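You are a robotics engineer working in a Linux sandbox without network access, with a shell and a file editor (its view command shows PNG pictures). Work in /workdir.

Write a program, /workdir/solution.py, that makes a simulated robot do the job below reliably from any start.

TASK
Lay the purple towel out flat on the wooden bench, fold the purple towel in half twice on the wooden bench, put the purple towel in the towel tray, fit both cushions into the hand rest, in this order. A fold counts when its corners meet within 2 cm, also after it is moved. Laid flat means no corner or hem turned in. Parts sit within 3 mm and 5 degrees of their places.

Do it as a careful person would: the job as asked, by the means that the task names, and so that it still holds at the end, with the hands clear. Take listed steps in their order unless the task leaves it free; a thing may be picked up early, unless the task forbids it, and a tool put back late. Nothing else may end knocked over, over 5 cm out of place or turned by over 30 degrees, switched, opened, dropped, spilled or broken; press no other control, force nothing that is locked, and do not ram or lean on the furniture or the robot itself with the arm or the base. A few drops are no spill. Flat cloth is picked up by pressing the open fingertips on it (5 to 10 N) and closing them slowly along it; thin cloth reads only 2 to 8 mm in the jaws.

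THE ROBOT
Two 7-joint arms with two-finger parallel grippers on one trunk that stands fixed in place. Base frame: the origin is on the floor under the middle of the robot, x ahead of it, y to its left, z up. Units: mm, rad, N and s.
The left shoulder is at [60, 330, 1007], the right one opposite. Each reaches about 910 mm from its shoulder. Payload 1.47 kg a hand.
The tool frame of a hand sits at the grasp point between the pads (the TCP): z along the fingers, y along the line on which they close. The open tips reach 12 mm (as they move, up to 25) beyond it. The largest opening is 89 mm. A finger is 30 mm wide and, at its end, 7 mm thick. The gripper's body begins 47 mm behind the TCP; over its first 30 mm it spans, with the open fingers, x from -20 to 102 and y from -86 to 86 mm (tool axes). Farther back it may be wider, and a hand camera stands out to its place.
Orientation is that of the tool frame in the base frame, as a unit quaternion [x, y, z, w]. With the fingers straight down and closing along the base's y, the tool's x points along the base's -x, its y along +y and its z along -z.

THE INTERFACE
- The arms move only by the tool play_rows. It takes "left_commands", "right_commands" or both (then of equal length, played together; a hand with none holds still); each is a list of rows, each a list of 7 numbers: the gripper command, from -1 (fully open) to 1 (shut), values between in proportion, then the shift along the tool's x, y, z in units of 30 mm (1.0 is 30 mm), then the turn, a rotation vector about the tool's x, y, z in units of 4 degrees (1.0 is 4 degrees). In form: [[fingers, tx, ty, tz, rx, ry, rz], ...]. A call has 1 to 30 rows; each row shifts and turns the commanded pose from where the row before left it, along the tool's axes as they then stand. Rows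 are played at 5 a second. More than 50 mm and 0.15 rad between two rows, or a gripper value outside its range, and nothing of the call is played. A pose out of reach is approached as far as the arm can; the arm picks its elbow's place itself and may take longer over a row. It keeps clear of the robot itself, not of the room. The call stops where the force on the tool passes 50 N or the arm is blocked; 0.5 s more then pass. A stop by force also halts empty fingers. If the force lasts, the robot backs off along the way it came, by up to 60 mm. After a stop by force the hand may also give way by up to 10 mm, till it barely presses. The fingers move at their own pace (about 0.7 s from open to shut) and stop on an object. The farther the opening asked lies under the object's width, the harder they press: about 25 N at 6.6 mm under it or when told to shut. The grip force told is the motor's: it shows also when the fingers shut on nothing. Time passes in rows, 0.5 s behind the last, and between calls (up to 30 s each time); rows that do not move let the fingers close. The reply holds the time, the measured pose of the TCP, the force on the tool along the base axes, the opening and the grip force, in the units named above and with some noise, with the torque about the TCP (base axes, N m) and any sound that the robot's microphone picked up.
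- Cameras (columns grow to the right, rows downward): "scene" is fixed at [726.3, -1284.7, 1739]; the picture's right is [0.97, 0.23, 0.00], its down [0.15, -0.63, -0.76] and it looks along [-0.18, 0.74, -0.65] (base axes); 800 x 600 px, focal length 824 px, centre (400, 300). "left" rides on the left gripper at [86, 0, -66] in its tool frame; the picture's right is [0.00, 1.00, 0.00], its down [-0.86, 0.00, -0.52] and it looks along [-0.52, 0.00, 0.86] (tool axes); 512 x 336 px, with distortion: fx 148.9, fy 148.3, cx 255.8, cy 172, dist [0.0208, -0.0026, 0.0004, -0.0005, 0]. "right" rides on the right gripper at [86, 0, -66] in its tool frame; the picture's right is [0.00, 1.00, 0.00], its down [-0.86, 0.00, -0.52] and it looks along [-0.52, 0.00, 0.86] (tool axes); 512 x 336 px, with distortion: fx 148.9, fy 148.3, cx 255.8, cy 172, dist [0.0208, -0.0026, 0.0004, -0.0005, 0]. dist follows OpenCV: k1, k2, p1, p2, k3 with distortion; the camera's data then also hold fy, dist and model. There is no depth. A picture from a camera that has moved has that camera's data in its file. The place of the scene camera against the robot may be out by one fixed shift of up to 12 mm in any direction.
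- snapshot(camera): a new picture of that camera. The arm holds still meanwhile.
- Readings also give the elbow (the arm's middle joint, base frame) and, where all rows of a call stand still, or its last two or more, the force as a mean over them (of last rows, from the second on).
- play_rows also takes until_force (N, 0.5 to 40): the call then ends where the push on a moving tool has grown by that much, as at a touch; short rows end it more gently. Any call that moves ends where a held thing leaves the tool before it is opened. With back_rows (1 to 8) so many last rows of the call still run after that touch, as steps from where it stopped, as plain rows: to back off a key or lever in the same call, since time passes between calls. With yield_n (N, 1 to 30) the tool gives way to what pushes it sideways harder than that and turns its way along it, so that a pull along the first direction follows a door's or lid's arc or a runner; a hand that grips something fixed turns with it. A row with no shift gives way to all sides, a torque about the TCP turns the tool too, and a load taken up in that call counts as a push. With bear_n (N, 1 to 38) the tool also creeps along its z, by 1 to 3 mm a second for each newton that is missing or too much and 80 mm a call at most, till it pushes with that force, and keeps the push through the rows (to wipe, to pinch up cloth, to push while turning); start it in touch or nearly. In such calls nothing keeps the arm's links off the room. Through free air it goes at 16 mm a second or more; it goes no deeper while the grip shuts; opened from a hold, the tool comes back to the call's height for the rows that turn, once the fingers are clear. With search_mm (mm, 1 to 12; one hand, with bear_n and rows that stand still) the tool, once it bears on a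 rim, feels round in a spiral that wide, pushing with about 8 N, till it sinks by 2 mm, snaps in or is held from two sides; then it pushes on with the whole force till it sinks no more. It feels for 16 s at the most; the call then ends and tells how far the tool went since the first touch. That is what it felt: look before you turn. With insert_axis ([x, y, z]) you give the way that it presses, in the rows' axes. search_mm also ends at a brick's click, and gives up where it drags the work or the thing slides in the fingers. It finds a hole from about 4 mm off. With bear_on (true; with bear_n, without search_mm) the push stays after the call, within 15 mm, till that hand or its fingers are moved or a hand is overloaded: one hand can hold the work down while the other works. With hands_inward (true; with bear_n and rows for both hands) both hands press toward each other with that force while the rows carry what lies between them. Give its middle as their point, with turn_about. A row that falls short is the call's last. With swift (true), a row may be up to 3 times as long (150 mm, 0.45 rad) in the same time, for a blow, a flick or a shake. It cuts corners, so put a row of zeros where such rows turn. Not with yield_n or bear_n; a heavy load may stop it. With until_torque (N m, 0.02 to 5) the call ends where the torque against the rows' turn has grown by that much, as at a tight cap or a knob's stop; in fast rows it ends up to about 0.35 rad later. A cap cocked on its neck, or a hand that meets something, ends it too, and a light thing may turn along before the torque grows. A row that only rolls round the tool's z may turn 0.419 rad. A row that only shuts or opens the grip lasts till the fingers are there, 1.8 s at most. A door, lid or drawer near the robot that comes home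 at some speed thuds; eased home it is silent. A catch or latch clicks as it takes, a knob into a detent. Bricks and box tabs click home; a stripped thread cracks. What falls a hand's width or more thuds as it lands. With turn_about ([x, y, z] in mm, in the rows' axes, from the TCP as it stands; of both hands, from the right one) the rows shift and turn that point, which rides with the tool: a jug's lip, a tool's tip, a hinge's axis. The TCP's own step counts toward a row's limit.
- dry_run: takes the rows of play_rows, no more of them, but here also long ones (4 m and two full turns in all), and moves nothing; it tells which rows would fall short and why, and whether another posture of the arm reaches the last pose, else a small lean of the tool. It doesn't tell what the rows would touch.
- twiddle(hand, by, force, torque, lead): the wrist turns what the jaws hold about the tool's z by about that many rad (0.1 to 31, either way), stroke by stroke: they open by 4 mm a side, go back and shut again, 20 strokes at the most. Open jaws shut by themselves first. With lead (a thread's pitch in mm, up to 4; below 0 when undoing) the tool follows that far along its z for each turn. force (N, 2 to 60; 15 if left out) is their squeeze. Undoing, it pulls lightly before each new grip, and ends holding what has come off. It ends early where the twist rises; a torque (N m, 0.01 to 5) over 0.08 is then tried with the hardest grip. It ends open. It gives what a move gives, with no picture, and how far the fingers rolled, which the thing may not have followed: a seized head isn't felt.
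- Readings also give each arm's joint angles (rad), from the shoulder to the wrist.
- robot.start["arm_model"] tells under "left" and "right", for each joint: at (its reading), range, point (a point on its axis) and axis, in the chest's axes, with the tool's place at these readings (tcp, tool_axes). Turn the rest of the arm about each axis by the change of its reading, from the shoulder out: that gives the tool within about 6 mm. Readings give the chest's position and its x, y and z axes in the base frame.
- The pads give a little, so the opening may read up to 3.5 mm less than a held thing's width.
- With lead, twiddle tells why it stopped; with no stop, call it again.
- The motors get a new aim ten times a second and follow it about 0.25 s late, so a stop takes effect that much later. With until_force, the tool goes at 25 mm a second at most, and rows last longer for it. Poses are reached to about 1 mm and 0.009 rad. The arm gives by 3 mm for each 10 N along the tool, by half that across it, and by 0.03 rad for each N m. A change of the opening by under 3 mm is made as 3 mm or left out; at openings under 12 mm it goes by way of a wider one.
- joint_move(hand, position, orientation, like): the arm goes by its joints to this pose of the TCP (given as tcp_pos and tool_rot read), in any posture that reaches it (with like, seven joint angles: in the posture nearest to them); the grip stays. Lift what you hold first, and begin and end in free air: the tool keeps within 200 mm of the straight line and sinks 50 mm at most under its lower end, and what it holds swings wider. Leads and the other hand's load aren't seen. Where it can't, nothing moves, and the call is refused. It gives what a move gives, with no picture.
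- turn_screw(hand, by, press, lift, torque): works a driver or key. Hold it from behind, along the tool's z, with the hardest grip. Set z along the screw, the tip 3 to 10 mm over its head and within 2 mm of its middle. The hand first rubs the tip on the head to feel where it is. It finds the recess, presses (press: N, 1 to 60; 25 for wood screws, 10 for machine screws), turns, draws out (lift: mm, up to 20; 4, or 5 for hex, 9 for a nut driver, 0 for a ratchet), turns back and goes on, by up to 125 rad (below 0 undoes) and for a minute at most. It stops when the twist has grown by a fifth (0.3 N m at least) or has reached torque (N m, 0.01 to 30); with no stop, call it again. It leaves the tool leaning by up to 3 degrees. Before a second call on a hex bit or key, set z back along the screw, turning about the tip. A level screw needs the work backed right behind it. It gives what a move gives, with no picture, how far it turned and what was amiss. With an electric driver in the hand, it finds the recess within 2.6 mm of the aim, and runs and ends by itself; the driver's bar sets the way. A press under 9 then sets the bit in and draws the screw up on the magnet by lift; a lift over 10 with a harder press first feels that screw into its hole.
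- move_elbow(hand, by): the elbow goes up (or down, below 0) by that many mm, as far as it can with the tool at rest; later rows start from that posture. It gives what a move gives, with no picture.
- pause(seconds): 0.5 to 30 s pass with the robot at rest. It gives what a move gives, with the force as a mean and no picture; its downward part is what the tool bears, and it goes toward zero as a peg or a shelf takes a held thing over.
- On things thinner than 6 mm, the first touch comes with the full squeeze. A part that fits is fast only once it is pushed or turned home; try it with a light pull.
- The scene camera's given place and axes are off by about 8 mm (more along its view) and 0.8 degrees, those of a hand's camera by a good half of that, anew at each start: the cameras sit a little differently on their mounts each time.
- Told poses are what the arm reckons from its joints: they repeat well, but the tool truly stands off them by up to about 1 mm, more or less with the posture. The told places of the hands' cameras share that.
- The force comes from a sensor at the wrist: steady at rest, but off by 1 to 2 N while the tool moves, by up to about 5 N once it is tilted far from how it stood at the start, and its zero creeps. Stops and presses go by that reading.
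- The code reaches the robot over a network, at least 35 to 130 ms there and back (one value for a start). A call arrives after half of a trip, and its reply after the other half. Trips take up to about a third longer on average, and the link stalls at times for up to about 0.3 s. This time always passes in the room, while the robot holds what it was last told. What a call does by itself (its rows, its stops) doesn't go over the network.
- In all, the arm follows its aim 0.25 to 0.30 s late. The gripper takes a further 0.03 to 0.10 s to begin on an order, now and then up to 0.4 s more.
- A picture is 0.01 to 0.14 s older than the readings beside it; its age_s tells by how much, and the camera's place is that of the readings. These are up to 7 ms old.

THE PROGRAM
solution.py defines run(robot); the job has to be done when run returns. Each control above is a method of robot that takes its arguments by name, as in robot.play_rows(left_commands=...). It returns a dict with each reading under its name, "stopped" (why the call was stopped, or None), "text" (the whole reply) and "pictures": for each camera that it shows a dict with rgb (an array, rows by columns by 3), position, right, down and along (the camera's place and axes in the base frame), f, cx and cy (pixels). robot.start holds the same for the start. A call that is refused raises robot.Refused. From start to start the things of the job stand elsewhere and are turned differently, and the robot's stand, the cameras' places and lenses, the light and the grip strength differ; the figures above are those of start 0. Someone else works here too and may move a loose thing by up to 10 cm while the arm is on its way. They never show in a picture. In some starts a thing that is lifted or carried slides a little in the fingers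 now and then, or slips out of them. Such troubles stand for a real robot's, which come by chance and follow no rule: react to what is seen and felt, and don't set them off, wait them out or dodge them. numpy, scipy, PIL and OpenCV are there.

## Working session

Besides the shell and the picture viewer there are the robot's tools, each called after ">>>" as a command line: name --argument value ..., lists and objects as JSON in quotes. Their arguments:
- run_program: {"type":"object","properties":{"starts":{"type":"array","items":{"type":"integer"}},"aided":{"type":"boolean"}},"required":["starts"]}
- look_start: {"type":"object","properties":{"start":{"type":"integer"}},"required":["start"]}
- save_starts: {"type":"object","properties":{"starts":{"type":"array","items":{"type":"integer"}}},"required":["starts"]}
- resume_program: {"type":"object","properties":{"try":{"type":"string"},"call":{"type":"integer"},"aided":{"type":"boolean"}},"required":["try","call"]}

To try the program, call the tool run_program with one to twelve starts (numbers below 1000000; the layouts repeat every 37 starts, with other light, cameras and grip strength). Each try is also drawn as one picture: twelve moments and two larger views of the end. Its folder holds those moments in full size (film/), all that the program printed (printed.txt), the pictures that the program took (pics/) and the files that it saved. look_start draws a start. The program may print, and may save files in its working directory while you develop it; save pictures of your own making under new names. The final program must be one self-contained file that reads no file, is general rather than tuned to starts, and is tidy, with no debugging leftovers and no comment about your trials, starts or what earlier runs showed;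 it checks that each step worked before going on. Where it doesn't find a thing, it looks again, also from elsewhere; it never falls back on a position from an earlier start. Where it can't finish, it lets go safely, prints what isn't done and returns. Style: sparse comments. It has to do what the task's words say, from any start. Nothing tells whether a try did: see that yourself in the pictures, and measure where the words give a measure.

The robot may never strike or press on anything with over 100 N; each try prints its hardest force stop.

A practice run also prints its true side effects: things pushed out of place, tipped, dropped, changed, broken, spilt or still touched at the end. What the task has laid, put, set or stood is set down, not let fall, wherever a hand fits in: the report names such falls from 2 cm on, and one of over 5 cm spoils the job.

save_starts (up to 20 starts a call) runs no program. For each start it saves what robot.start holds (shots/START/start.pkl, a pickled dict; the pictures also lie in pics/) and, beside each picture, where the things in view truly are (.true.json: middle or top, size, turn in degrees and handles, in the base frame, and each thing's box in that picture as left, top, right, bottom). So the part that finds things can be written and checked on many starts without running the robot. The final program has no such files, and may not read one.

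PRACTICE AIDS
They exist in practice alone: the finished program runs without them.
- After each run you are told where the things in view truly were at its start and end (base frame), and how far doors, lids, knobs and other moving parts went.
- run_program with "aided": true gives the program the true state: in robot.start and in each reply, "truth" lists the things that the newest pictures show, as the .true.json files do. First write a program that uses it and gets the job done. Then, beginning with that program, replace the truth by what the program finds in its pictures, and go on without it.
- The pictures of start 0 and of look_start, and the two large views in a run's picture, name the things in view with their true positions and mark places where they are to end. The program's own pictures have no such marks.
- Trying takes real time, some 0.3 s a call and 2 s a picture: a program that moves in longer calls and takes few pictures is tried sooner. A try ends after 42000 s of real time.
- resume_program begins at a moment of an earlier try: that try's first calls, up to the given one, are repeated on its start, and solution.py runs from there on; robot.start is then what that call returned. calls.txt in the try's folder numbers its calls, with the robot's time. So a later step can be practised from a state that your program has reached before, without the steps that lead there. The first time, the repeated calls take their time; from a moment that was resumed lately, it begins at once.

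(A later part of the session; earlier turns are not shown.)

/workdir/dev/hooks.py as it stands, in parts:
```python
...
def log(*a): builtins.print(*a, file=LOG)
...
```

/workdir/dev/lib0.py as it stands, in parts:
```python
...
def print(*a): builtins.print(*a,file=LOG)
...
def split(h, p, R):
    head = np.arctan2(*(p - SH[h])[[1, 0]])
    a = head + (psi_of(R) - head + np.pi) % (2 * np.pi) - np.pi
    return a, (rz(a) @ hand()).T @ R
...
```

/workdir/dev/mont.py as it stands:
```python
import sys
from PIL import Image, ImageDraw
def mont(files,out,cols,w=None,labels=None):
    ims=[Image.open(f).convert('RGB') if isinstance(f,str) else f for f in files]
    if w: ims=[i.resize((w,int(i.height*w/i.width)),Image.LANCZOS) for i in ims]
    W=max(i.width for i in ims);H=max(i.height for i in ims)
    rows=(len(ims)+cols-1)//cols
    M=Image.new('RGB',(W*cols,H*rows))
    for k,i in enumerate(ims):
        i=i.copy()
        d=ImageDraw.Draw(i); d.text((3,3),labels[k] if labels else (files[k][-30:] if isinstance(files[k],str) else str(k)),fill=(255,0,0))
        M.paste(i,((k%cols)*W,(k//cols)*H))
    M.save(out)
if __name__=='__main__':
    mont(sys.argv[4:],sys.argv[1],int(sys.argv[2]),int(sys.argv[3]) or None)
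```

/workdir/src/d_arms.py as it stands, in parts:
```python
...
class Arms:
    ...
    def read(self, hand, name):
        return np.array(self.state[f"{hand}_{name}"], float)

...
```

View /workdir/view/a.png

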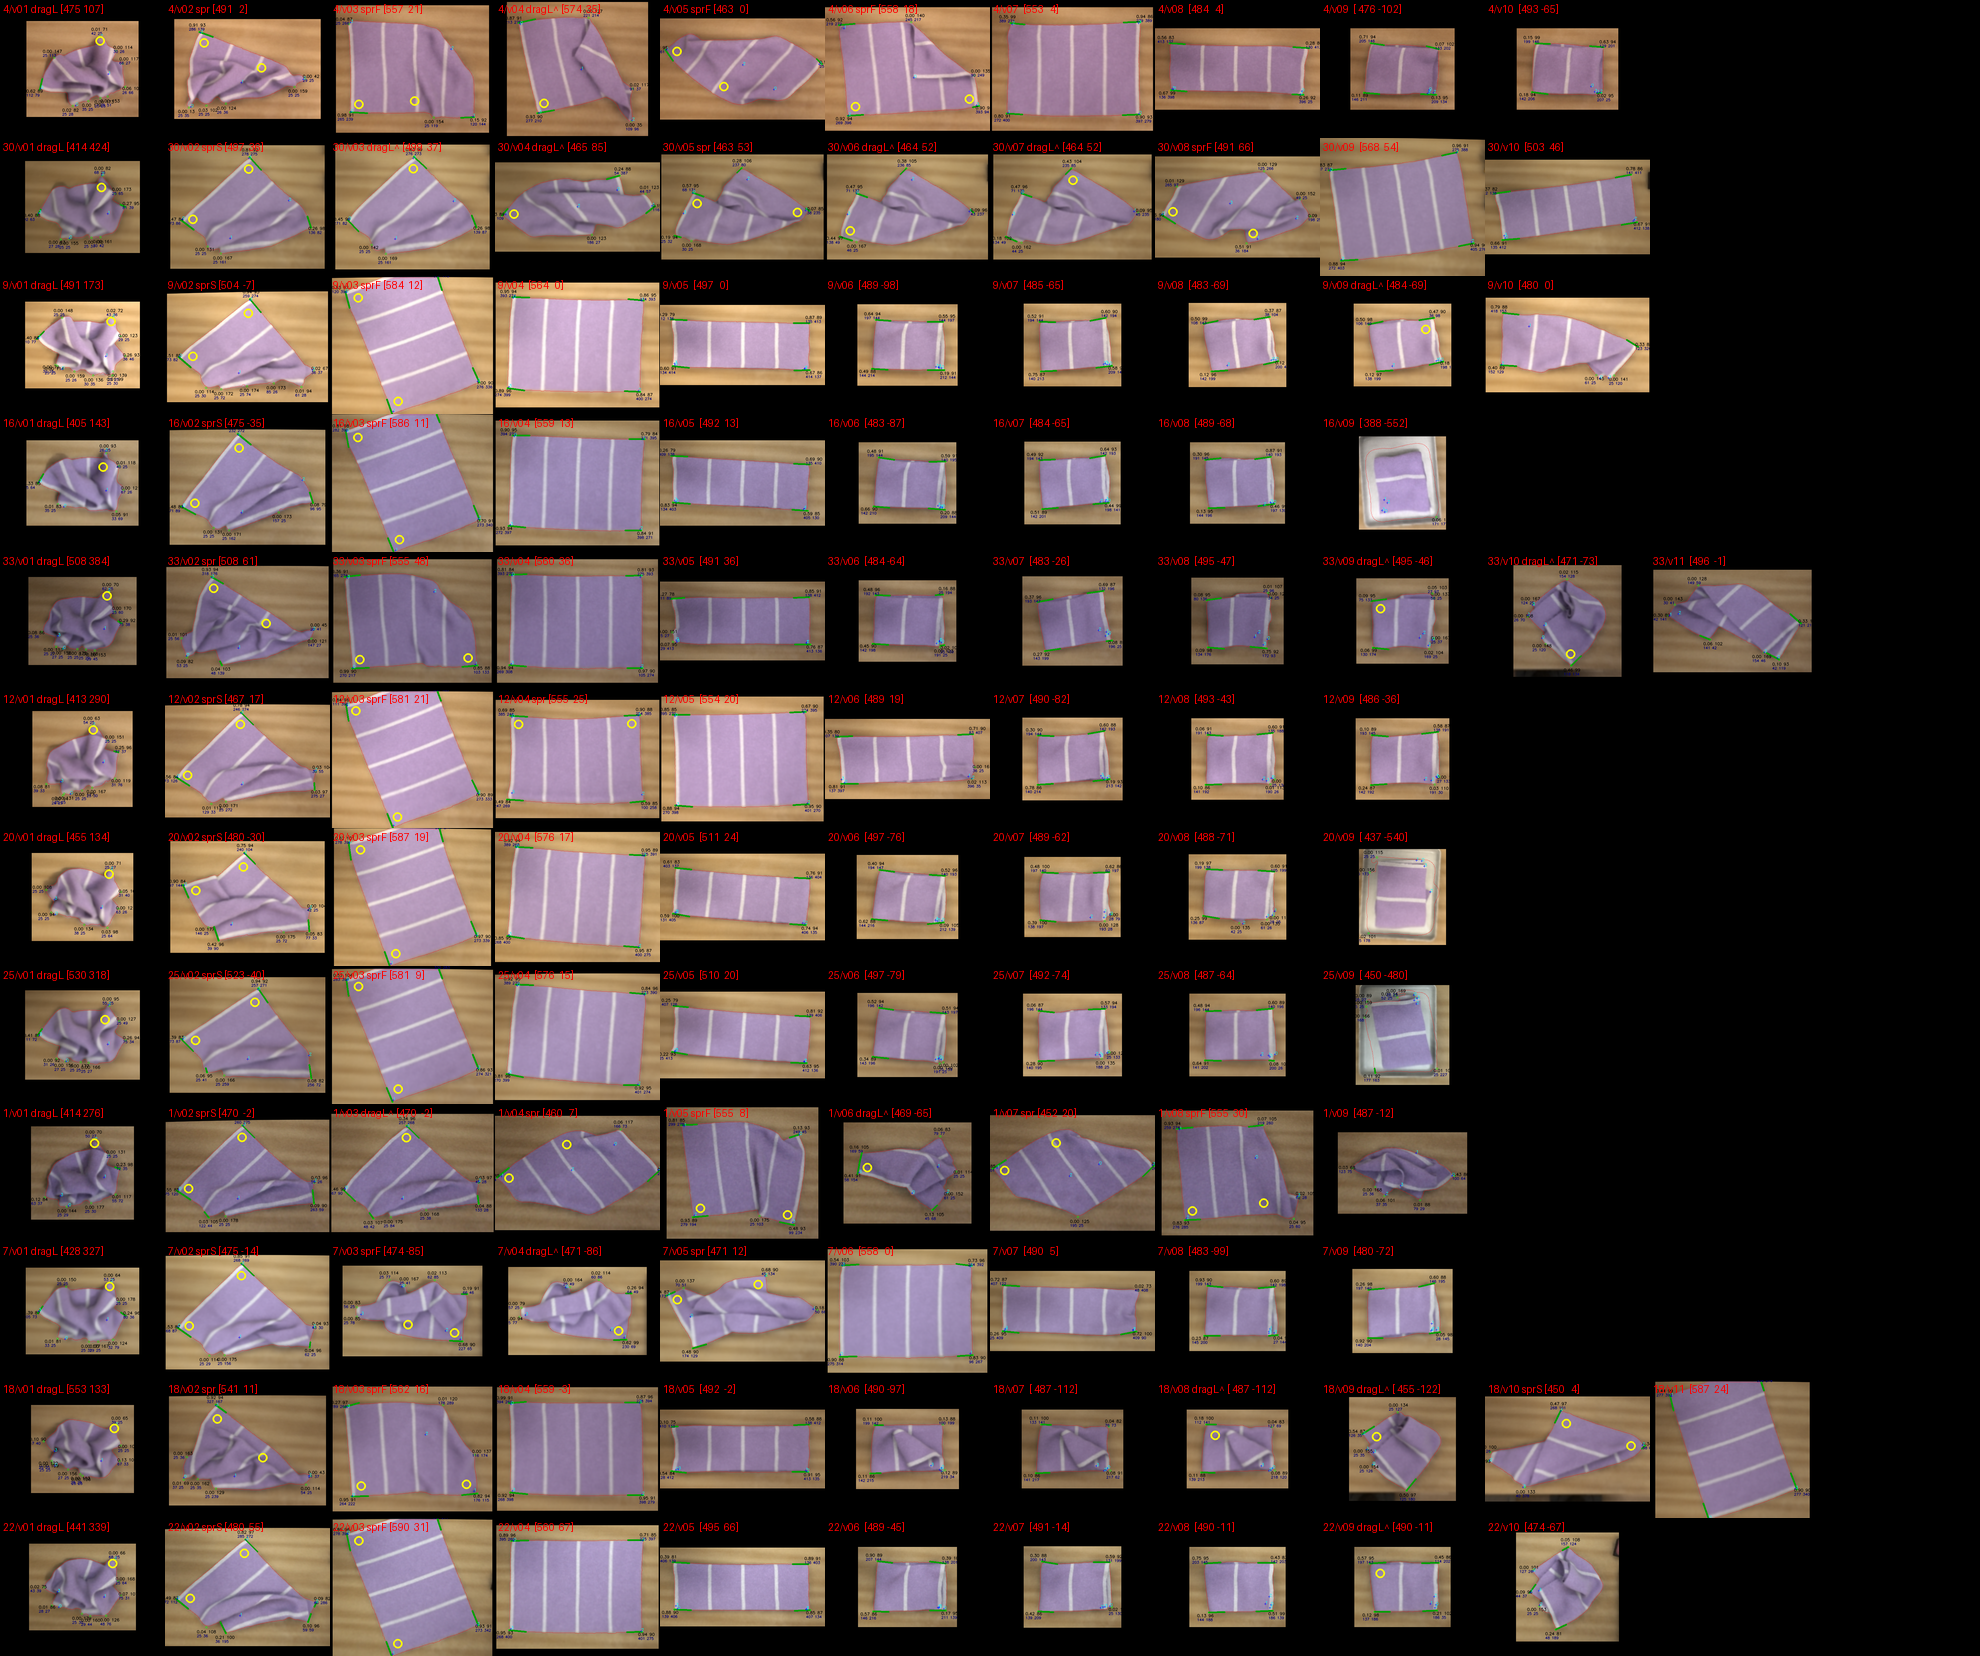

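```bash
cd /workdir && grep -h -B1 -A3 "out of reach" runs/021_start{33,12}/log.txt | grep -v "^       T" | cut -c1-260 | head -14; grep -h -B3 -m1 "swivel right" runs/021_start{9,20}/log.txt | grep -v "^       T" | cut -c1-220; grep -h "laid t" runs/021_start{22,4}/log.txt | cut -c1-220 | head -8; python3 dev/mont.py view/a.png 6 320 runs/021_start{9,16,33,25}/s0[1-6]*.png
```

```text
   TXT[33] ['right hand out of reach, approached as far as the arm can: row 4 (row 4: the arm is stretched; short by 26.0 mm and 0.0 rad)']
[33] released t=72.4 wall=523 l [708.6 245.1 822.4 135.6  -0.4   0.4] sw4 F[ 0.4 -0.1  0.5] w50.0 g0 r [719.2  -1.2 799.2  73.2   2.6   1.7] sw8 F[ 0.  -0.1  0. ] w50.0 g0
   TXT[34] ['right hand out of reach, approached as far as the arm can: row 2 (row 2: the arm is stretched; short by 35.0 mm and 0.0 rad)']
* raise right 177
* swivel right 177.76565454287308 [717.8  -2.2 834.1  73.3   2.8   1.6]
[38] look v03 area 0.86 [([427, -166], 0.67), ([694, 230], 0.31), ([419, 212], 0.99)]
--
   TXT[32] ['right hand out of reach, approached as far as the arm can: row 5 (row 5: the arm is stretched; short by 26.0 mm and 0.0 rad)']
[32] released t=80.7 wall=678 l [738.3 241.4 850.4 -25.1   0.1  -0.2] sw1 F[ 0.   0.  -0.2] w49.6 g0 r [ 827.9  -50.5  835.3 -114.7   22.     9. ] sw179 F[-0.7  0.2 -1.2] w49.6 g0
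* swivel right 179.01043071966714 [ 827.9  -50.5  835.3 -114.7   22.     9. ]
[31] released t=80.2 wall=590 l [737.7 232.8 850.6 -25.1  -0.3   0.1] sw1 F[-0.2  0.  -0.4] w49.6 g0 r [ 829.4  -59.4  859.1 -114.9   21.9    8.9] sw146 F[ 0.2 -0.1 -0.4] w50.0 g0
* swivel right 146.37157364432835 [ 829.4  -59.4  859.1 -114.9   21.9    8.9]
--
[31] released t=66.3 wall=514 l [738.7 232.3 850.4 -24.9  -0.   -0.2] sw0 F[ 0.4  0.1 -0.2] w49.9 g0 r [ 829.5  -59.1  859.3 -114.9   21.9    8.9] sw179 F[ 0.3 -0.1 -0.2] w49.9 g0
* swivel right 179.6150919527757 [ 829.5  -59.1  859.3 -114.9   21.9    8.9]
[31] laid t=75.8 wall=604 l [718.6 203.8 777.2 -24.8   0.2   0.3] sw5 F[ 0.3 -1.6  0.3] w5.0 g4 r [ 785.8  -20.   780.9 -114.9   24.8   10.6] sw1 F[-0.5  2.1  0. ] w4.3 g21
[45] laid t=114.7 wall=947 l [673.2 235.8 773.6 135.   -0.2  -0.3] sw9 F[-0.2 -1.4  1.3] w4.0 g21 r [ 675.5 -119.2  774.2   44.9   -0.2    0.3] sw4 F[ 0.2  1.  -0.3] w4.3 g3
[30] laid t=70.1 wall=509 l [677.4 176.1 776.5 -45.    0.5   0.3] sw10 F[-0.2 -0.2 -0.1] w4.0 g28 r [ 674.9  -17.8  774.6 -107.    -0.1    0.2] sw0 F[-0.2  0.2  0.1] w4.4 g28
[45] laid t=106.2 wall=827 l [675.3 178.5 774.8 -45.3  -0.3  -0. ] sw2 F[-0.3 -3.   0.5] w3.6 g8 r [ 676.1   -7.6  777.4 -107.2    2.8    1.2] sw3 F[-0.5  2.5 -0.3] w5.2 g19
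[72] laid t=165.9 wall=1342 l [674.1 177.1 774.6 135.   -0.    0.3] sw2 F[-0.5  0.2 -0.2] w4.0 g28 r [673.6  -7.1 775.7  73.3   2.4   1.6] sw1 F[-0.8 -0.1  0. ] w4.0 g28
[85] laid t=200.8 wall=1626 l [673.7 177.3 772.5 -45.   -0.2   0.2] sw3 F[-0.4  0.1 -0.1] w3.2 g9 r [ 675.2 -178.7  774.4   45.     0.1    0. ] sw6 F[-0.9  0.  -0.5] w3.6 g6
```

View /workdir/view/a.png

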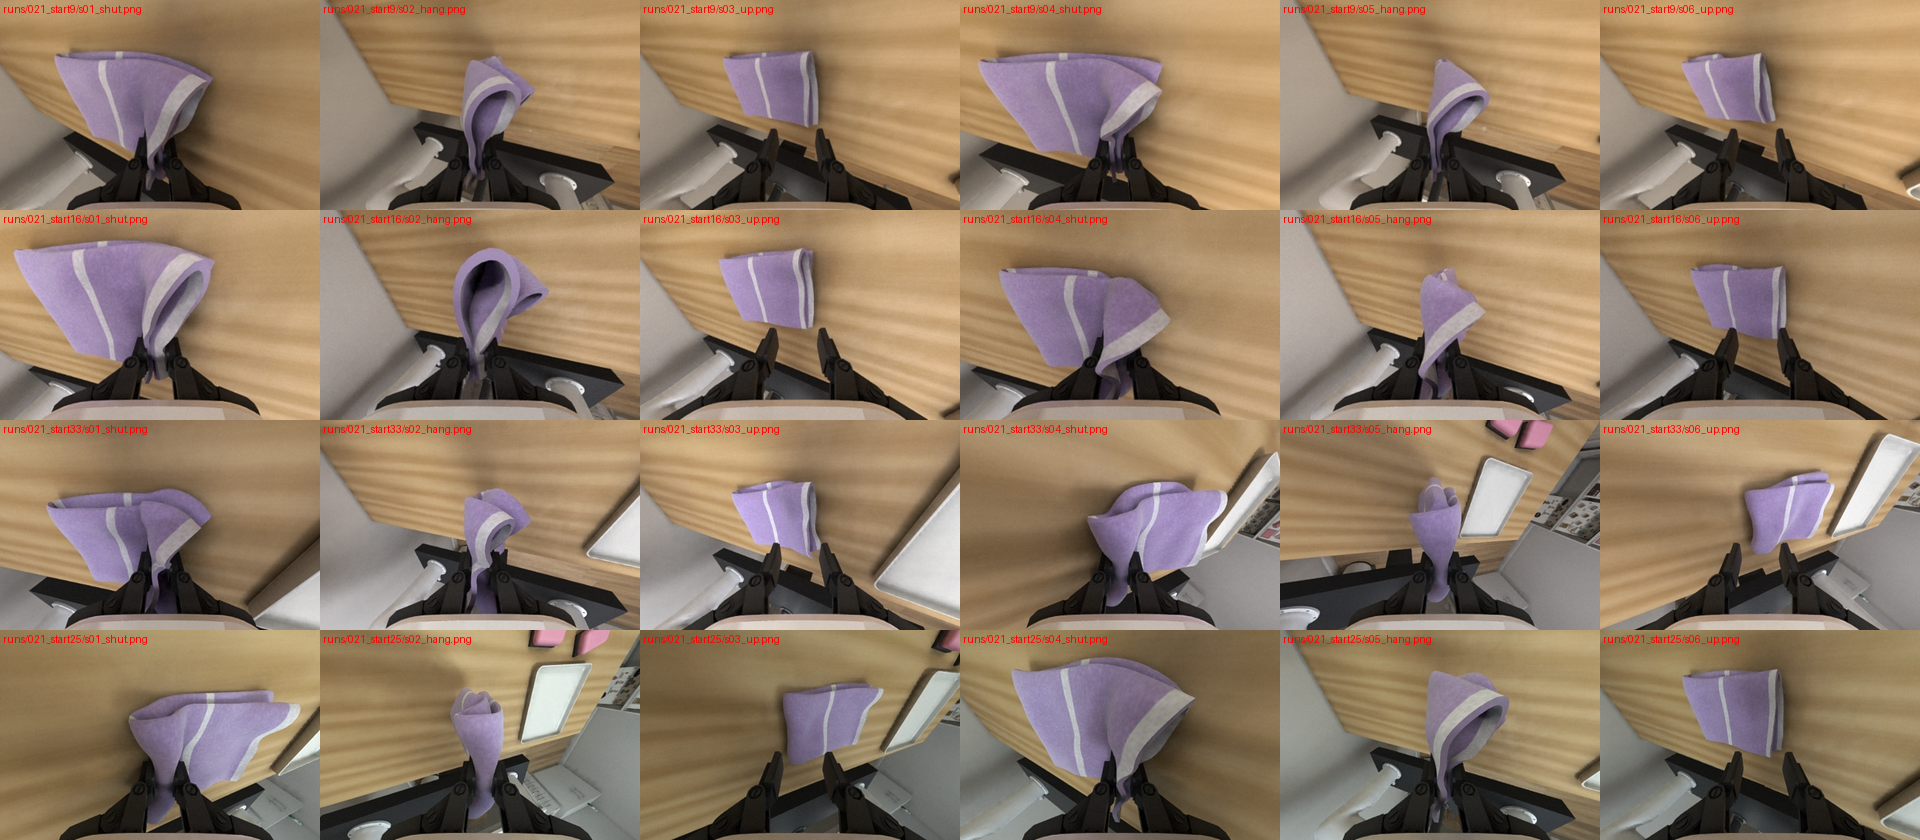

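```bash
cd /workdir && cat > dev/cc.py <<'E'
# corner traces through the first carry: cc.py run start...
import sys,re,numpy as np
for s in sys.argv[2:]:
    L=open('/workdir/runs/%s_start%s/log.txt'%(sys.argv[1],s)).read().split('\n'); on=False; order=None; n=0
    for i,l in enumerate(L):
        if l.startswith('V '):
            n+=1; on=n==1
            if on: print('==',s,l)
        if on and i+1<len(L) and L[i+1].startswith('       T'):
            C=np.array(eval(re.search(r'\[\[.*\]\]',L[i+1]).group(0)))
            if order is None: order=np.argsort(C[:,2]); order=[order[0],3-order[0],None,None]; o2=[k for k in np.argsort(C[:,2]) if k not in order[:2]]; order[2:]=o2
            m=re.search(r' r \[([^\]]*)\] sw\d+ F\[([^\]]*)\] (w[\d.]+)',l)
            p=np.array(m.group(1).split(),float) if m else np.r_[C[order[0],:2],740]
            print('%-9s'%l.split()[1],' '.join('%4d%4d%4d |'%tuple(c) for c in C[order]-p[:3]), p[:3].astype(int), ' '.join(m.group(2).split())+' '+m.group(3) if m else '')
E
python3 dev/cc.py 021 9 16 33 7 4
```

```text
== 9 V {'depth': 66, 'inner': 12, 'aside': 25, 'end': [1, 2]}
down       -40 -12 -17 |  -41 -14 -10 |  -43 -22  -3 |  -38  -2   9 | [ 464 -175  761] -0.3 -0.1 4.5 w82.5
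scooped    -37  -2 -25 |  -37  -9 -17 |  -37 -13 -12 |  -33  -1  23 | [ 464 -155  770] 0. -1.7 5.1 w21.1
shut       -37   1 -24 |  -38  -6 -17 |  -38 -10 -11 |  -34  -1  23 | [ 466 -155  771] 0.7 -2.1 8.4 w14.8
hang       -37   0 -23 |  -39  -6 -14 |  -39 -10  -8 |  -33   2  24 | [465 -55 962] 0.5 0. -1.6 w13.6
above      -37  -2 -24 |  -38  -8 -15 |  -38 -11  -8 |  -33   2  24 | [465  13 972] 0.6 0. -1.7 w13.6
in         -38   1 -24 |  -39  -6 -15 |  -39 -10  -9 |  -33   0  24 | [ 464 -119  780] 0.5 0.9 1.5 w13.6
released   -36  13-105 |  -37   3-102 |  -37  -4 -99 |  -34   8 -80 | [ 463 -166  848] 0.2 0.3 -0.9 w50.0
look         0   0   3 |   -1 -10   6 |   -1 -18   9 |    2  -5  28 | [ 427 -153  740] 
== 16 V {'depth': 54, 'inner': 6, 'aside': 25, 'end': [1, 2]}
down       -45 -10 -21 |  -42 -12 -13 |  -42 -18  -6 |  -35   1   8 | [ 456 -166  764] -1.7 2.9 9.6 w72.4
scooped    -34  -4 -18 |  -33 -16 -16 |  -35 -16   1 |  -29   2  17 | [ 459 -153  771] -1.6 -4. 16.9 w24.0
shut       -35  -1 -17 |  -33 -13 -16 |  -37 -12   1 |  -30   8  18 | [ 460 -152  772] -0.6 -2.6 17.5 w17.2
hang       -35   0 -18 |  -34  -9 -17 |  -38 -10   0 |  -29   5  18 | [456 -45 970] 0.3 0.5 -0.6 w14.4
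above      -35  -2 -19 |  -34 -12 -18 |  -37 -12  -1 |  -30   5  18 | [465  12 985] 0. 0.3 -0.8 w14.4
in         -34  -1 -25 |  -33 -10 -22 |  -35 -15  -2 |  -30   3  18 | [ 465 -130  780] 0.2 1.4 2.4 w14.4
released   -40  33-100 |  -39  17-103 |  -39  10-101 |  -34  16 -83 | [ 464 -178  847] 0.2 0.3 -0.4 w49.6
look         0   0   7 |    1 -16   4 |    1 -23   6 |    6 -17  24 | [ 424 -145  740] 
== 33 V {'depth': 72, 'inner': 5, 'aside': 0, 'end': [1, 2]}
down       -61 -22 -14 |  -64 -21  -7 |  -67 -28   0 |  -69 -13   4 | [ 485 -133  758] -1.8 2.3 7.6 w90.0
scooped    -34 -29 -22 |  -36 -25   0 |  -44 -27  21 |  -40   4  49 | [ 490 -111  771] -1. -4.7 16.9 w25.2
shut       -32 -27 -23 |  -36 -24  -3 |  -42 -27  20 |  -38   6  47 | [ 490 -111  772] 0.4 -4.4 17.7 w16.4
hang       -35 -20 -34 |  -35 -25  -7 |  -40 -31  17 |  -42   0  44 | [481 -16 945] -0.1 0.3 -1. w16.0
above      -35 -23 -34 |  -34 -27  -7 |  -41 -31  18 |  -44   0  43 | [490  54 962] 0.1 0.1 -0.9 w16.0
in         -32 -19 -37 |  -32 -26 -10 |  -40 -33  15 |  -41  -8  44 | [489 -74 780] 0.5 1. 1.3 w16.0
released   -34  19-104 |  -39  -4 -95 |  -45 -11 -86 |  -51  -2 -61 | [ 489 -121  847] 0. 0.3 -0.2 w50.4
look         0   0   3 |   -5 -23  12 |  -11 -30  21 |  -17 -21  46 | [ 455 -102  740] 
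== 7 V {'depth': 54, 'inner': 6, 'aside': 25, 'end': [1, 2]}
down       -28  -5 -20 |  -36  -2 -15 |  -39 -16  -1 |  -38   0   2 | [ 459 -181  765] -2.1 2. 9.6 w71.3
scooped    -25  -5 -28 |  -33 -15 -15 |  -39  -5  23 |  -36  12  13 | [ 461 -167  770] -1.7 -2. 15.8 w24.9
shut       -24  -4 -29 |  -32  -8 -16 |  -41  -9  18 |  -31  14  13 | [ 462 -166  772] -2.2 -1.8 17.9 w11.2
hang       -24  -3 -30 |  -32  -6 -16 |  -40  -9  19 |  -31  13  14 | [457 -60 969] 0. -0.3 -0.4 w9.9
above      -24  -4 -31 |  -32  -7 -18 |  -40  -8  19 |  -32  13  12 | [465   9 987] 0. -0.4 -0.5 w9.9
in         -23  -1 -31 |  -31  -4 -18 |  -40 -11  18 |  -31  12  14 | [ 465 -133  780] 0.5 0.2 2. w9.9
released   -20  23-103 |  -39  22 -97 |  -39   8 -85 |  -42  25 -83 | [ 465 -182  846] -0.1 -0.2 0.8 w50.4
look         0   0   3 |  -19  -1   9 |  -19 -15  21 |  -22   2  23 | [ 445 -159  740] 
end          0   0   3 |  -19  -1   9 |  -19 -15  21 |  -22   2  23 | [ 445 -159  740] 
== 4 V {'depth': 66, 'inner': 8, 'aside': 0, 'end': [1, 2]}
down       -59  -5 -17 |  -69  -1 -12 |  -68 -19  -5 |  -63  -4  12 | [ 475 -180  760] -2.8 0.9 6.7 w83.2
scooped    -42 -13 -19 |  -58 -21 -20 |  -55 -31 -12 |  -53 -18  13 | [ 478 -159  770] -1.3 -0.8 12.5 w21.2
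shut       -42 -10 -16 |  -58 -18 -12 |  -56 -28  -6 |  -52 -15  17 | [ 478 -158  771] -1.8 -0.2 14.3 w16.4
hang       -44  -7 -19 |  -61 -14 -16 |  -60 -24  -1 |  -59  -9   6 | [476 -63 958] -0.5 -0.2 -0.8 w14.4
above      -47  -9 -19 |  -62 -18 -16 |  -59 -27  -1 |  -60 -11   5 | [490  12 970] -0.8 0. -0.9 w14.4
in         -46  -6 -31 |  -50 -23 -33 |  -55 -31  -6 |  -56 -14  10 | [ 489 -121  781] 0.3 0.3 1.8 w14.4
released   -48  31 -99 |  -64  20-102 |  -66   3-101 |  -66  12 -83 | [ 490 -167  848] -0.8 -0.2 -0.7 w49.6
look         0   0   9 |  -16 -11   6 |  -18 -28   7 |  -18 -19  25 | [ 442 -136  740] 
end          0   0   9 |  -16 -11   6 |  -18 -28   7 |  -18 -19  25 | [ 442 -136  740] 
```

```bash
cd /workdir; wc -l src/* dev/*; cat src/h_fold.py
```

```text
   164 src/a_vision.py
    78 src/b_plan.py
    81 src/c_things.py
   139 src/c_towel.py
   178 src/d_arms.py
   107 src/f_cell.py
   229 src/g_cloth.py
   117 src/h_fold.py
   176 src/i_cushions.py
    12 dev/build.py
    14 dev/cc.py
    34 dev/d.py
    25 dev/decide.py
     8 dev/e1.py
    32 dev/e10.py
    28 dev/e2.py
    59 dev/e3.py
    30 dev/e4.py
    17 dev/e5.py
    15 dev/e6.py
    10 dev/e7.py
    46 dev/e8.py
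    17 dev/e9.py
    15 dev/fing.pkl
    30 dev/fing.py
    80 dev/fing2.py
    85 dev/hooks.py
   112 dev/lib0.py
    46 dev/mock.py
    15 dev/mont.py
    13 dev/sc.py
    24 dev/sm.py
    19 dev/views.py
  2055 total


def flat(towel):
    """The corners of a towel that lies flat; a hem may be a little slack, but nothing may be turned in."""
    return towel.shaped((LONG - 4, SHORT - 1), (15, 11), 8.5, 0.965)


class Folder(Cloth):
    """Folds the towel twice and lays it in its tray."""

    def fold(self, grips, depth, inset, layers, short):
        """Carries each corner in an arc to its mate; grips gives corner, mate and the lifted hem's way for each hand."""
        cell, bites = self.cell, {}
        for hand, (corner, mate, hem) in grips.items():
            bite = bites[hand] = Bite(corner + hem * inset, unit(mate - corner), depth, 2 * (layers - 1))
            bite.turn = wrist_turn(hand, bite.spot, bite.turn, near=bearing(-hem) if len(grips) == 2 else None)
        if not self.pinch(bites, 5 + 2 * layers, 8 + 4 * layers):
            return False

        def arc(goals, angles):
            return {hand: [cell.over(bite.spot + (goals[hand] - bite.spot) * (1 - np.cos(a)) / 2,
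                                     0.4 * norm(goals[hand] - bite.spot) * np.sin(a) + layers * (3 + 10.5 * a / np.pi),
                                     bite.turn) for a in np.radians(angles)] for hand, bite in bites.items()}

        goals = {hand: mate + hem * inset - bites[hand].still * (depth + short) for hand, (_, mate, hem) in grips.items()}
        cell.move(arc(goals, [22, 45, 68, 90]), 30)
        note("mid")  # dev
        for hand, (_, mate, hem) in grips.items():
            goals[hand] += corner_in(cell.picture(hand), cell.top + 4 * layers, mate, [bites[hand].still, -hem]) - mate
            keep("mid%d%s" % (layers, hand), (DEV["pic"], DEV["truth"], cell.mount[hand], mate, hem))  # dev
            note("mate", hand, mate, goals[hand] + bites[hand].still * (depth + short) - hem * inset)  # dev
        if len(goals) == 2:
            middle, along = (goals["left"] + goals["right"]) / 2, unit(goals["left"] - goals["right"])
            goals = {hand: middle + along * side * (LONG / 2 - inset + P.get("taut", 1)) for hand, side in SIDE.items()}
        cell.move(arc(goals, [112, 135, 158, 180]), 30)
        note("down")  # dev
        self.let_go({hand: -bite.still for hand, bite in bites.items()})
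        return True

    def fold_forward(self, corners):
        near_left, near_right, far_right, far_left = corners
        hem = unit(far_right - far_left)
        self.middle = (corners.mean(0) + corners[:2].mean(0)) / 2
        return self.fold({"left": (far_left, near_left, hem), "right": (far_right, near_right, -hem)}, 36, 18, 1, 5)

    def fold_across(self, corners):
        near_left, near_right, _, far_left = corners
        self.middle = (corners.mean(0) + corners[1:3].mean(0)) / 2
        return self.fold({"left": (near_left, near_right, unit(far_left - near_left))}, 46, P.get("inset", 30), 2, 5)

    def scoop(self, pivot, inward, turn, depth):
        """Takes all layers: the inner finger pins them down while the outer one is rolled in along the bench."""
        cell, stations, openings = self.cell, [], np.arange(depth + 16, 19, -6.0)
        for opening in openings:
            lean = min(np.arcsin((P.get("inner", 8) + 1) / (opening + 7)), np.radians(35))
            tips = raised(pivot - inward * opening / 2 * np.cos(lean), cell.top - 1 + (7 + opening / 2) * np.sin(lean))
            at = pose(tips, turn, inward * np.degrees(lean))
            stations.append(shifted(at, -frame(at)[:, 2] * tip_length(opening)))
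        cell.jaws["right"] = openings[0]
        if cell.travel({"right": shifted(stations[0], [0, 0, 35])}) and cell.move({"right": stations[0]}, 9):
            note("down")  # dev
            cell.trace("right", np.repeat(stations, 2, 0), np.repeat(openings, 2))
            note("scooped")  # dev
            cell.grip(["right"], 0)
        note("shut")  # dev
        snap("right", "shut")  # dev
        return 10.5 < cell.width("right") < 35

    def carry(self, corners, tray):
        """Takes the folded towel by its open end and lays it along the tray, closed end first."""
        cell, middle, depth = self.cell, corners.mean(0), P.get("depth", 66)
        end = corners[P.get("end", [1, 2])].mean(0)
        inward = unit(middle - end)
        pivot = end + inward * depth + unit(corners[:2].mean(0) - middle) * P.get("aside", 0)
        back = ray(wrap(tray.turn, 180) + 180)
        turn, swing = bearing(inward) + 90, wrap(bearing(back) - bearing(inward))
        turn += wrist_turns({"right": [(pivot, turn), (tray.middle, turn + swing)]})["right"]
        self.middle = middle
        if not self.scoop(pivot, inward, turn, depth):
            return self.let_go({"right": inward})
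        spot, length = pivot - 10 * inward, LONG / 2 - depth + 10
        cell.move({"right": [cell.over(spot + inward * length * k, length * z + 15, turn, inward * lean)
                             for k, z, lean in ((0.15, 0.4, 22), (0.55, 0.9, 20), (0.65, 1.3, 18))]}, 30)
        note("hang")  # dev
        snap("right", "hang"), shot("left", "hang")  # dev
        goal = tray.middle + turned(spot - middle, swing) + 4 * back
        way = [cell.over(goal + back * (length * k + drag), length * z + 17, turn + swing, back * lean)
               for k, drag, z, lean in ((0.8, 15, 1.32, 15), (0.8, 15, 0.92, 20), (0.25, 15, 0.32, 22), (0, 0, 0, 22))]
        cell.move({"right": way[:1]}, 30)
        note("above")  # dev
        if self.holds(["right"]):
            cell.move({"right": way[1:]}, 20)
            self.middle = tray.middle
        note("in")  # dev
        self.let_go({"right": back})
        snap("right", "up")  # dev

    def stow(self):
        """Looks, then takes the next step that the towel's shape allows; a spoilt fold is opened again."""
        cell, folds, tray = self.cell, 0, None
        for _ in range(P.get("ops", 40)):
            if folds == 2 and tray is None:
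                tray = cell.locate(tray_in, "towel tray", 330)[0]
            towel = self.look(2 ** folds)
            if folds == 2 and tray.gap(towel.middle) == 0:
                return True
            if folds == 2 and (corners := towel.shaped((203, 145), (14, 14), 12, 0.9)) is not None:
                self.carry(corners, tray)
            elif folds and (corners := towel.shaped((LONG + 2, 136), (18, 17), 12, 0.9)) is not None:
                folds, tray = 1 + self.fold_across(corners), None
            elif folds:
                folds, self.held_at, self.spreads = 0, [], [LONG] * 6
            elif (corners := flat(towel)) is not None:
                folds += self.fold_forward(corners)
            else:
                self.open_up(towel)
        return False
```

```bash
cd /workdir; cat src/g_cloth.py
```

```text
class Bite:
    """A pinch at the cloth's edge: the inner finger stands depth inside it, the outer one just off it."""

    def __init__(self, edge, inward, depth, lean=0.0):
        self.still, self.lean = inward, inward * lean
        self.opening = depth + 11
        self.start = edge + inward * (depth - self.opening / 2)
        self.spot = edge + inward * (depth - 2)
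        self.turn = bearing(inward) + 90

    def astride(self, tip, depth):
        """Sets the fingers down on both sides of a tip instead."""
        self.start = self.spot = tip.point - depth * tip.out
        self.still, self.turn = np.zeros(2), self.turn - 90


class Cloth:
    """Finds the towel and lays it out flat."""

    def __init__(self, cell):
        self.cell = cell
        self.middle = np.array([460.0, 200.0])
        self.held_at = []
        self.missed = []
        self.heaped = True
        self.spreads = []

    def look(self, layers=1):
        cell, height = self.cell, 380 if layers == 1 else 300
        for _ in range(5):
            aim = np.clip(self.middle, (420, -550), (600, 200))
            towel = towel_in(cell.look(HANDS[int(aim[1] < -130)], aim, height), cell.top + 5 * layers)
            if towel is None:
                self.middle, height = np.array([500.0, -400 if aim[1] > -130 else 100]), 400
                continue
            self.middle = (towel.line.min(0) + towel.line.max(0)) / 2
            if (np.abs(np.clip(self.middle, (420, -550), (600, 200)) - aim) < (60, 170)).all():
                note_towel(towel)  # dev
                return towel
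        raise Unfinished("the towel is not in sight")

    def pinch(self, bites, force=7, thickness=12):
        """Presses the open fingertips on the cloth and sweeps its edge up; lets go again unless every hand holds some."""
        cell, sides = self.cell, {hand: bite.still for hand, bite in bites.items()}
        for hand, bite in bites.items():
            cell.jaws[hand] = opening = bite.opening
        if cell.travel({hand: cell.over(b.start, thickness + 0.4 * norm(b.lean), b.turn, b.lean) for hand, b in bites.items()}):
            cell.grip(bites, *[opening] * 5, bear_n=force)
            note("press")  # dev
            cell.sweep(sides, opening, P.get("last", 0), bear_n=force)
            if P.get("last", 0):  # dev
                cell.grip(bites, 0)  # dev
            note("shut")  # dev
        missed = [bite.spot for hand, bite in bites.items() if not 2 < cell.width(hand) < 25]
        self.missed = self.missed[-3:] + missed if missed else []
        if missed:
            self.let_go(sides)
        return not missed

    def holds(self, hands):
        return all(self.cell.width(hand) > 1.2 for hand in hands)

    def let_go(self, sides):
        """Opens away from the side on which the cloth lies; the finger there tips the loose flap over as it rises."""
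        cell = self.cell
        cell.sweep(sides, min(map(cell.width, sides)), 50)
        cell.move({hand: [shifted(cell.at(hand), raised(-unit(side) * out, up)) for out, up in ((0, 16), (26, 24), (30, 75))]
                   for hand, side in sides.items()}, 26)
        note("released")  # dev

    def misses(self, tip):
        return sum(norm(tip.point - 25 * tip.out - spot) < 25 for spot in self.missed)

    def strain(self, hand, tip):
        """How much the arm falls short of a tip with its fingers upright."""
        return max(12 - slack(hand, self.cell.over(tip.point - 13 * tip.out, 106, 0)), 0)

    def reaches(self, hand, tip):
        return self.strain(hand, tip) < 42

    def bite(self, hand, tip):
        """A narrow tip is taken astride, and so is one that the hand has to lean toward; a miss changes the way."""
        bite = Bite(tip.point, -tip.out, P.get("bite", 38))
        bite.lean = self.cell.stretched(hand, bite.start, 106, 0)[4:]
        narrow, far = tip.grade < 0.3 and tip.angle < 82, bite.lean @ tip.out > 4
        if tip.slant == 45 and (narrow or far) != (self.misses(tip) % 2 == 1):
            bite.astride(tip, P.get("astride", 13) if narrow else 18)
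        return bite

    def lane(self, hand):
        """The two ends of the stretch along which one hand trails the towel."""
        y = self.cell.place[1]
        return np.array([[460, 240], [470, y - 200]] if hand == "left" else [[460, y - 200], [480, 70]])

    def drag(self, towel, tip):
        """Pulls the heap out along the bench by one tip; anything else is hung out by it first."""
        cell, hand = self.cell, "left" if self.reaches("left", tip) and tip.point[1] > -235 else "right"
        bite, (origin, goal) = self.bite(hand, tip), self.lane(hand)
        direct = self.heaped and hand == "left" and min(towel.middle[1], bite.spot[1]) > goal[1] + 150
        pull = unit(goal - (towel.middle if direct else origin))
        swing = wrap(bearing(pull) - bearing(tip.out))
        bite.turn += wrist_turns({hand: [(bite.spot, bite.turn), (goal, bite.turn + swing)]})[hand]
        note("drag", hand, bite.spot, goal, round(bite.turn), round(swing), bite.still.any(), direct)  # dev
        self.held_at, self.spreads = [], []
        if not self.pinch({hand: bite}):
            return
        if direct:
            way = [(bite.spot + 0.15 * (goal - bite.spot), 60, 0.3), (goal - 40 * pull, 60, 1), (goal, 10, 1)]
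            cell.move({hand: [cell.stretched(hand, p, z, bite.turn + swing * part) for p, z, part in way]}, 35)
        else:
            above = [460, np.clip(towel.middle[1], -150, 240) if hand == "left" else min(towel.middle[1], -50)]
            cell.move({hand: cell.stretched(hand, above, 400, bite.turn + swing / 2)}, 35)
            self.trail(hand, bite.turn + swing)
        note("dragged")  # dev
        self.heaped = False
        self.held_at = [cell.at(hand)[:2] + pull * 20] if self.holds([hand]) and tip.grade > 0.3 else []
        self.middle = goal - 170 * pull
        self.let_go({hand: -pull * norm(bite.still)})

    def trail(self, hand, turn):
        """Lets the towel hang free from one hand, then lays it down across the bench."""
        origin, goal = self.lane(hand)
        way = [(origin, 490), (origin, 455), (goal + 0.1 * (origin - goal), 70), (goal, 10)]
        if self.holds([hand]):
            self.cell.move({hand: [self.cell.stretched(hand, p, z, turn) for p, z in way]}, 35)

    def spread(self, towel, tips, length):
        """Lifts a hem by two places, pulls it taut and lays the towel down away from the robot."""
        cell, tips, drop = self.cell, dict(zip(HANDS, tips)), LONG + SHORT - length
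        # Held by a short hem, the towel is laid aslant, so that both hands can get at a long one next.
        angle, end = (0, cell.place + (110, 0)) if length == LONG else (20, np.array([755, 76 + cell.place[1] / 3]))
        flips = (towel.middle - tips["left"].point) @ across(tips["left"].point - tips["right"].point) < 0
        bites, swings, stations = {}, {}, {}
        for hand, side in SIDE.items():
            tip, bite = tips[hand], bites.setdefault(hand, self.bite(hand, tips[hand]))
            out = angle + side * (180 - tip.slant if flips else tip.slant)
            swings[hand] = wrap(out - bearing(tip.out)) + side * 2 * tip.slant * flips
            stations[hand] = [(bite.spot, bite.turn), (cell.place + turned(np.array([0, side * 115]), angle), bite.turn + swings[hand])]
        for hand, extra in wrist_turns(stations).items():
            bites[hand].turn += extra
        note("spread", [(b.spot, round(b.turn), round(swings[h]), b.still.any(), tips[h].slant) for h, b in bites.items()], length, flips)  # dev
        self.held_at, self.spreads = [], self.spreads + [length]
        if not self.pinch(bites):
            return

        def through(span, *stations, **options):
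            cell.move({hand: [cell.stretched(hand, end + turned(np.array([-back, aside + side * span / 2]), angle), height,
                                             bites[hand].turn + swings[hand] * part, -ray(angle) * max(height - 35, 0) / 11)
                              for back, aside, height, part in stations] for hand, side in SIDE.items()}, **options)
            return self.holds(HANDS)

        span = min(norm(bites["left"].spot - bites["right"].spot) + 5, length - 65)
        # A hem held by one corner only is drawn toward that corner, so that its loose end trails out.
        toward = np.sign(tips["left"].slant - tips["right"].slant)
        last = np.clip(end[1] + toward * (LONG - 50 - span) / 2, -span / 2 - 10, span / 2 + 10) - end[1] if toward else 0
        first = last - 90 * toward
        held = through(span, (drop + 40, first, drop + 10, 0.8), step=40)
        note("lifted")  # dev
        held = held and through(span + 40 if toward else length - 35, (drop + 40, first, drop + 10, 0.8), step=5, until_force=3)
        note("taut")  # dev
        span = norm(cell.at("left")[:2] - cell.at("right")[:2]) - 6
        if held:
            through(span, (drop + 30, first, drop - 30, 0.9), (75, last - 30 * toward, 35, 1), (0, last, 11, 1), step=25)
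        note("laid")  # dev
        self.middle = cell.place
        holding = [hand for hand in HANDS if self.holds([hand])]
        if len(holding) == 1 and cell.at(holding[0])[2] > cell.top + 90:
            hand, other = holding[0], HANDS[holding[0] == "left"]
            cell.jaws[other] = OPEN
            cell.move({other: cell.parked(other)})
            self.trail(hand, cell.at(hand)[3])
            return self.let_go({hand: np.subtract(*self.lane(hand))})
        outward = {hand: ray(angle + side * tips[hand].slant) for hand, side in SIDE.items()}
        self.held_at = [cell.at(hand)[:2] + 25 * outward[hand] for hand in holding if tips[hand].slant == 45]
        self.let_go({hand: -outward[hand] * norm(bites[hand].still) for hand in HANDS})

    def just_held(self, tip):
        return max([1 - norm(tip.point - p) / 150 for p in self.held_at if norm(tip.point - p) < 45], default=0)

    def trust(self, tip):
        return max(tip.grade, 0.4 * self.just_held(tip)) * 0.7 ** self.misses(tip)

    def edges(self, towel):
        """Pairs of places on one hem, with that hem's length and how much a spread by them promises."""
        for a in (tip for tip in towel.tips if tip.sure > 0.3):
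            for b, length in product(towel.tips, (LONG, SHORT)):
                gap, seen = norm(a.point - b.point), a.runs[a.side(length)]
                at_fold = abs(seen - gap) < 25 and seen < length - 30 and b.grade < 0.4
                if 0.65 * length < gap < length + 15 and not at_fold:
                    worth = 1 if length == LONG else 0.1 if self.spreads[-1:] == [SHORT] else 0.6
                    likely = max(self.trust(b), 0.5 * (seen > length - 30 and b.angle < 140) * 0.7 ** self.misses(b))
                    if b.sure > 0.3 and (a.white == b.white) != (length == SHORT):
                        likely *= 0.3
                    facing = a.points_at(b, length, 28) * (1 - b.sure * (1 - b.points_at(a, length, 35)))
                    yield a, b, length, worth * self.trust(a) * likely * facing * min(gap / (length - 30), 1) ** 2
            if 215 < a.runs[a.long] < LONG - 15:
                b = a.hem_end(towel.line, LONG if towel.area > 0.65 * LONG * SHORT else 225)
                gap = norm(a.point - b.point)
                yield a, b, LONG, self.trust(a) * 0.7 ** self.misses(b) * (gap > 180) * (0.04 + gap / 1700)

    def best_edge(self, towel):
        best, choice = 0.07, None
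        for a, b, length, score in self.edges(towel):
            for tips in ((a, b), (b, a)):
                room = elbow_room(*(tip.point - 30 * tip.out for tip in tips))
                merit = score * (1 - max(map(self.strain, HANDS, tips)) / 100)
                if merit > best and room > 140 and all(map(self.reaches, HANDS, tips)):
                    best, choice = merit, (tips, length)
        return choice

    def best_tip(self, towel):
        def merit(tip):
            if self.heaped and towel.area < 0.33 * LONG * SHORT:
                return (0.3 * tip.grade + (tip.point - towel.middle) @ ray(-15) / 100) * 0.7 ** self.misses(tip)
            return self.trust(tip) * (1 - 0.5 * self.just_held(tip)) + norm(tip.point - towel.middle) / 1000 * 0.7 ** self.misses(tip)
        tips = [tip for tip in towel.tips if any(self.reaches(hand, tip) for hand in HANDS)]
        if not tips:
            raise Unfinished("the towel is out of reach")
        return max(tips, key=merit)

    def open_up(self, towel):
        """One step toward flat; after several spreads in vain the towel is hung out by a corner."""
        edge = len(self.spreads) < 6 and self.best_edge(towel)
        if edge:
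            self.spread(towel, *edge)
        else:
            self.drag(towel, self.best_tip(towel))
```

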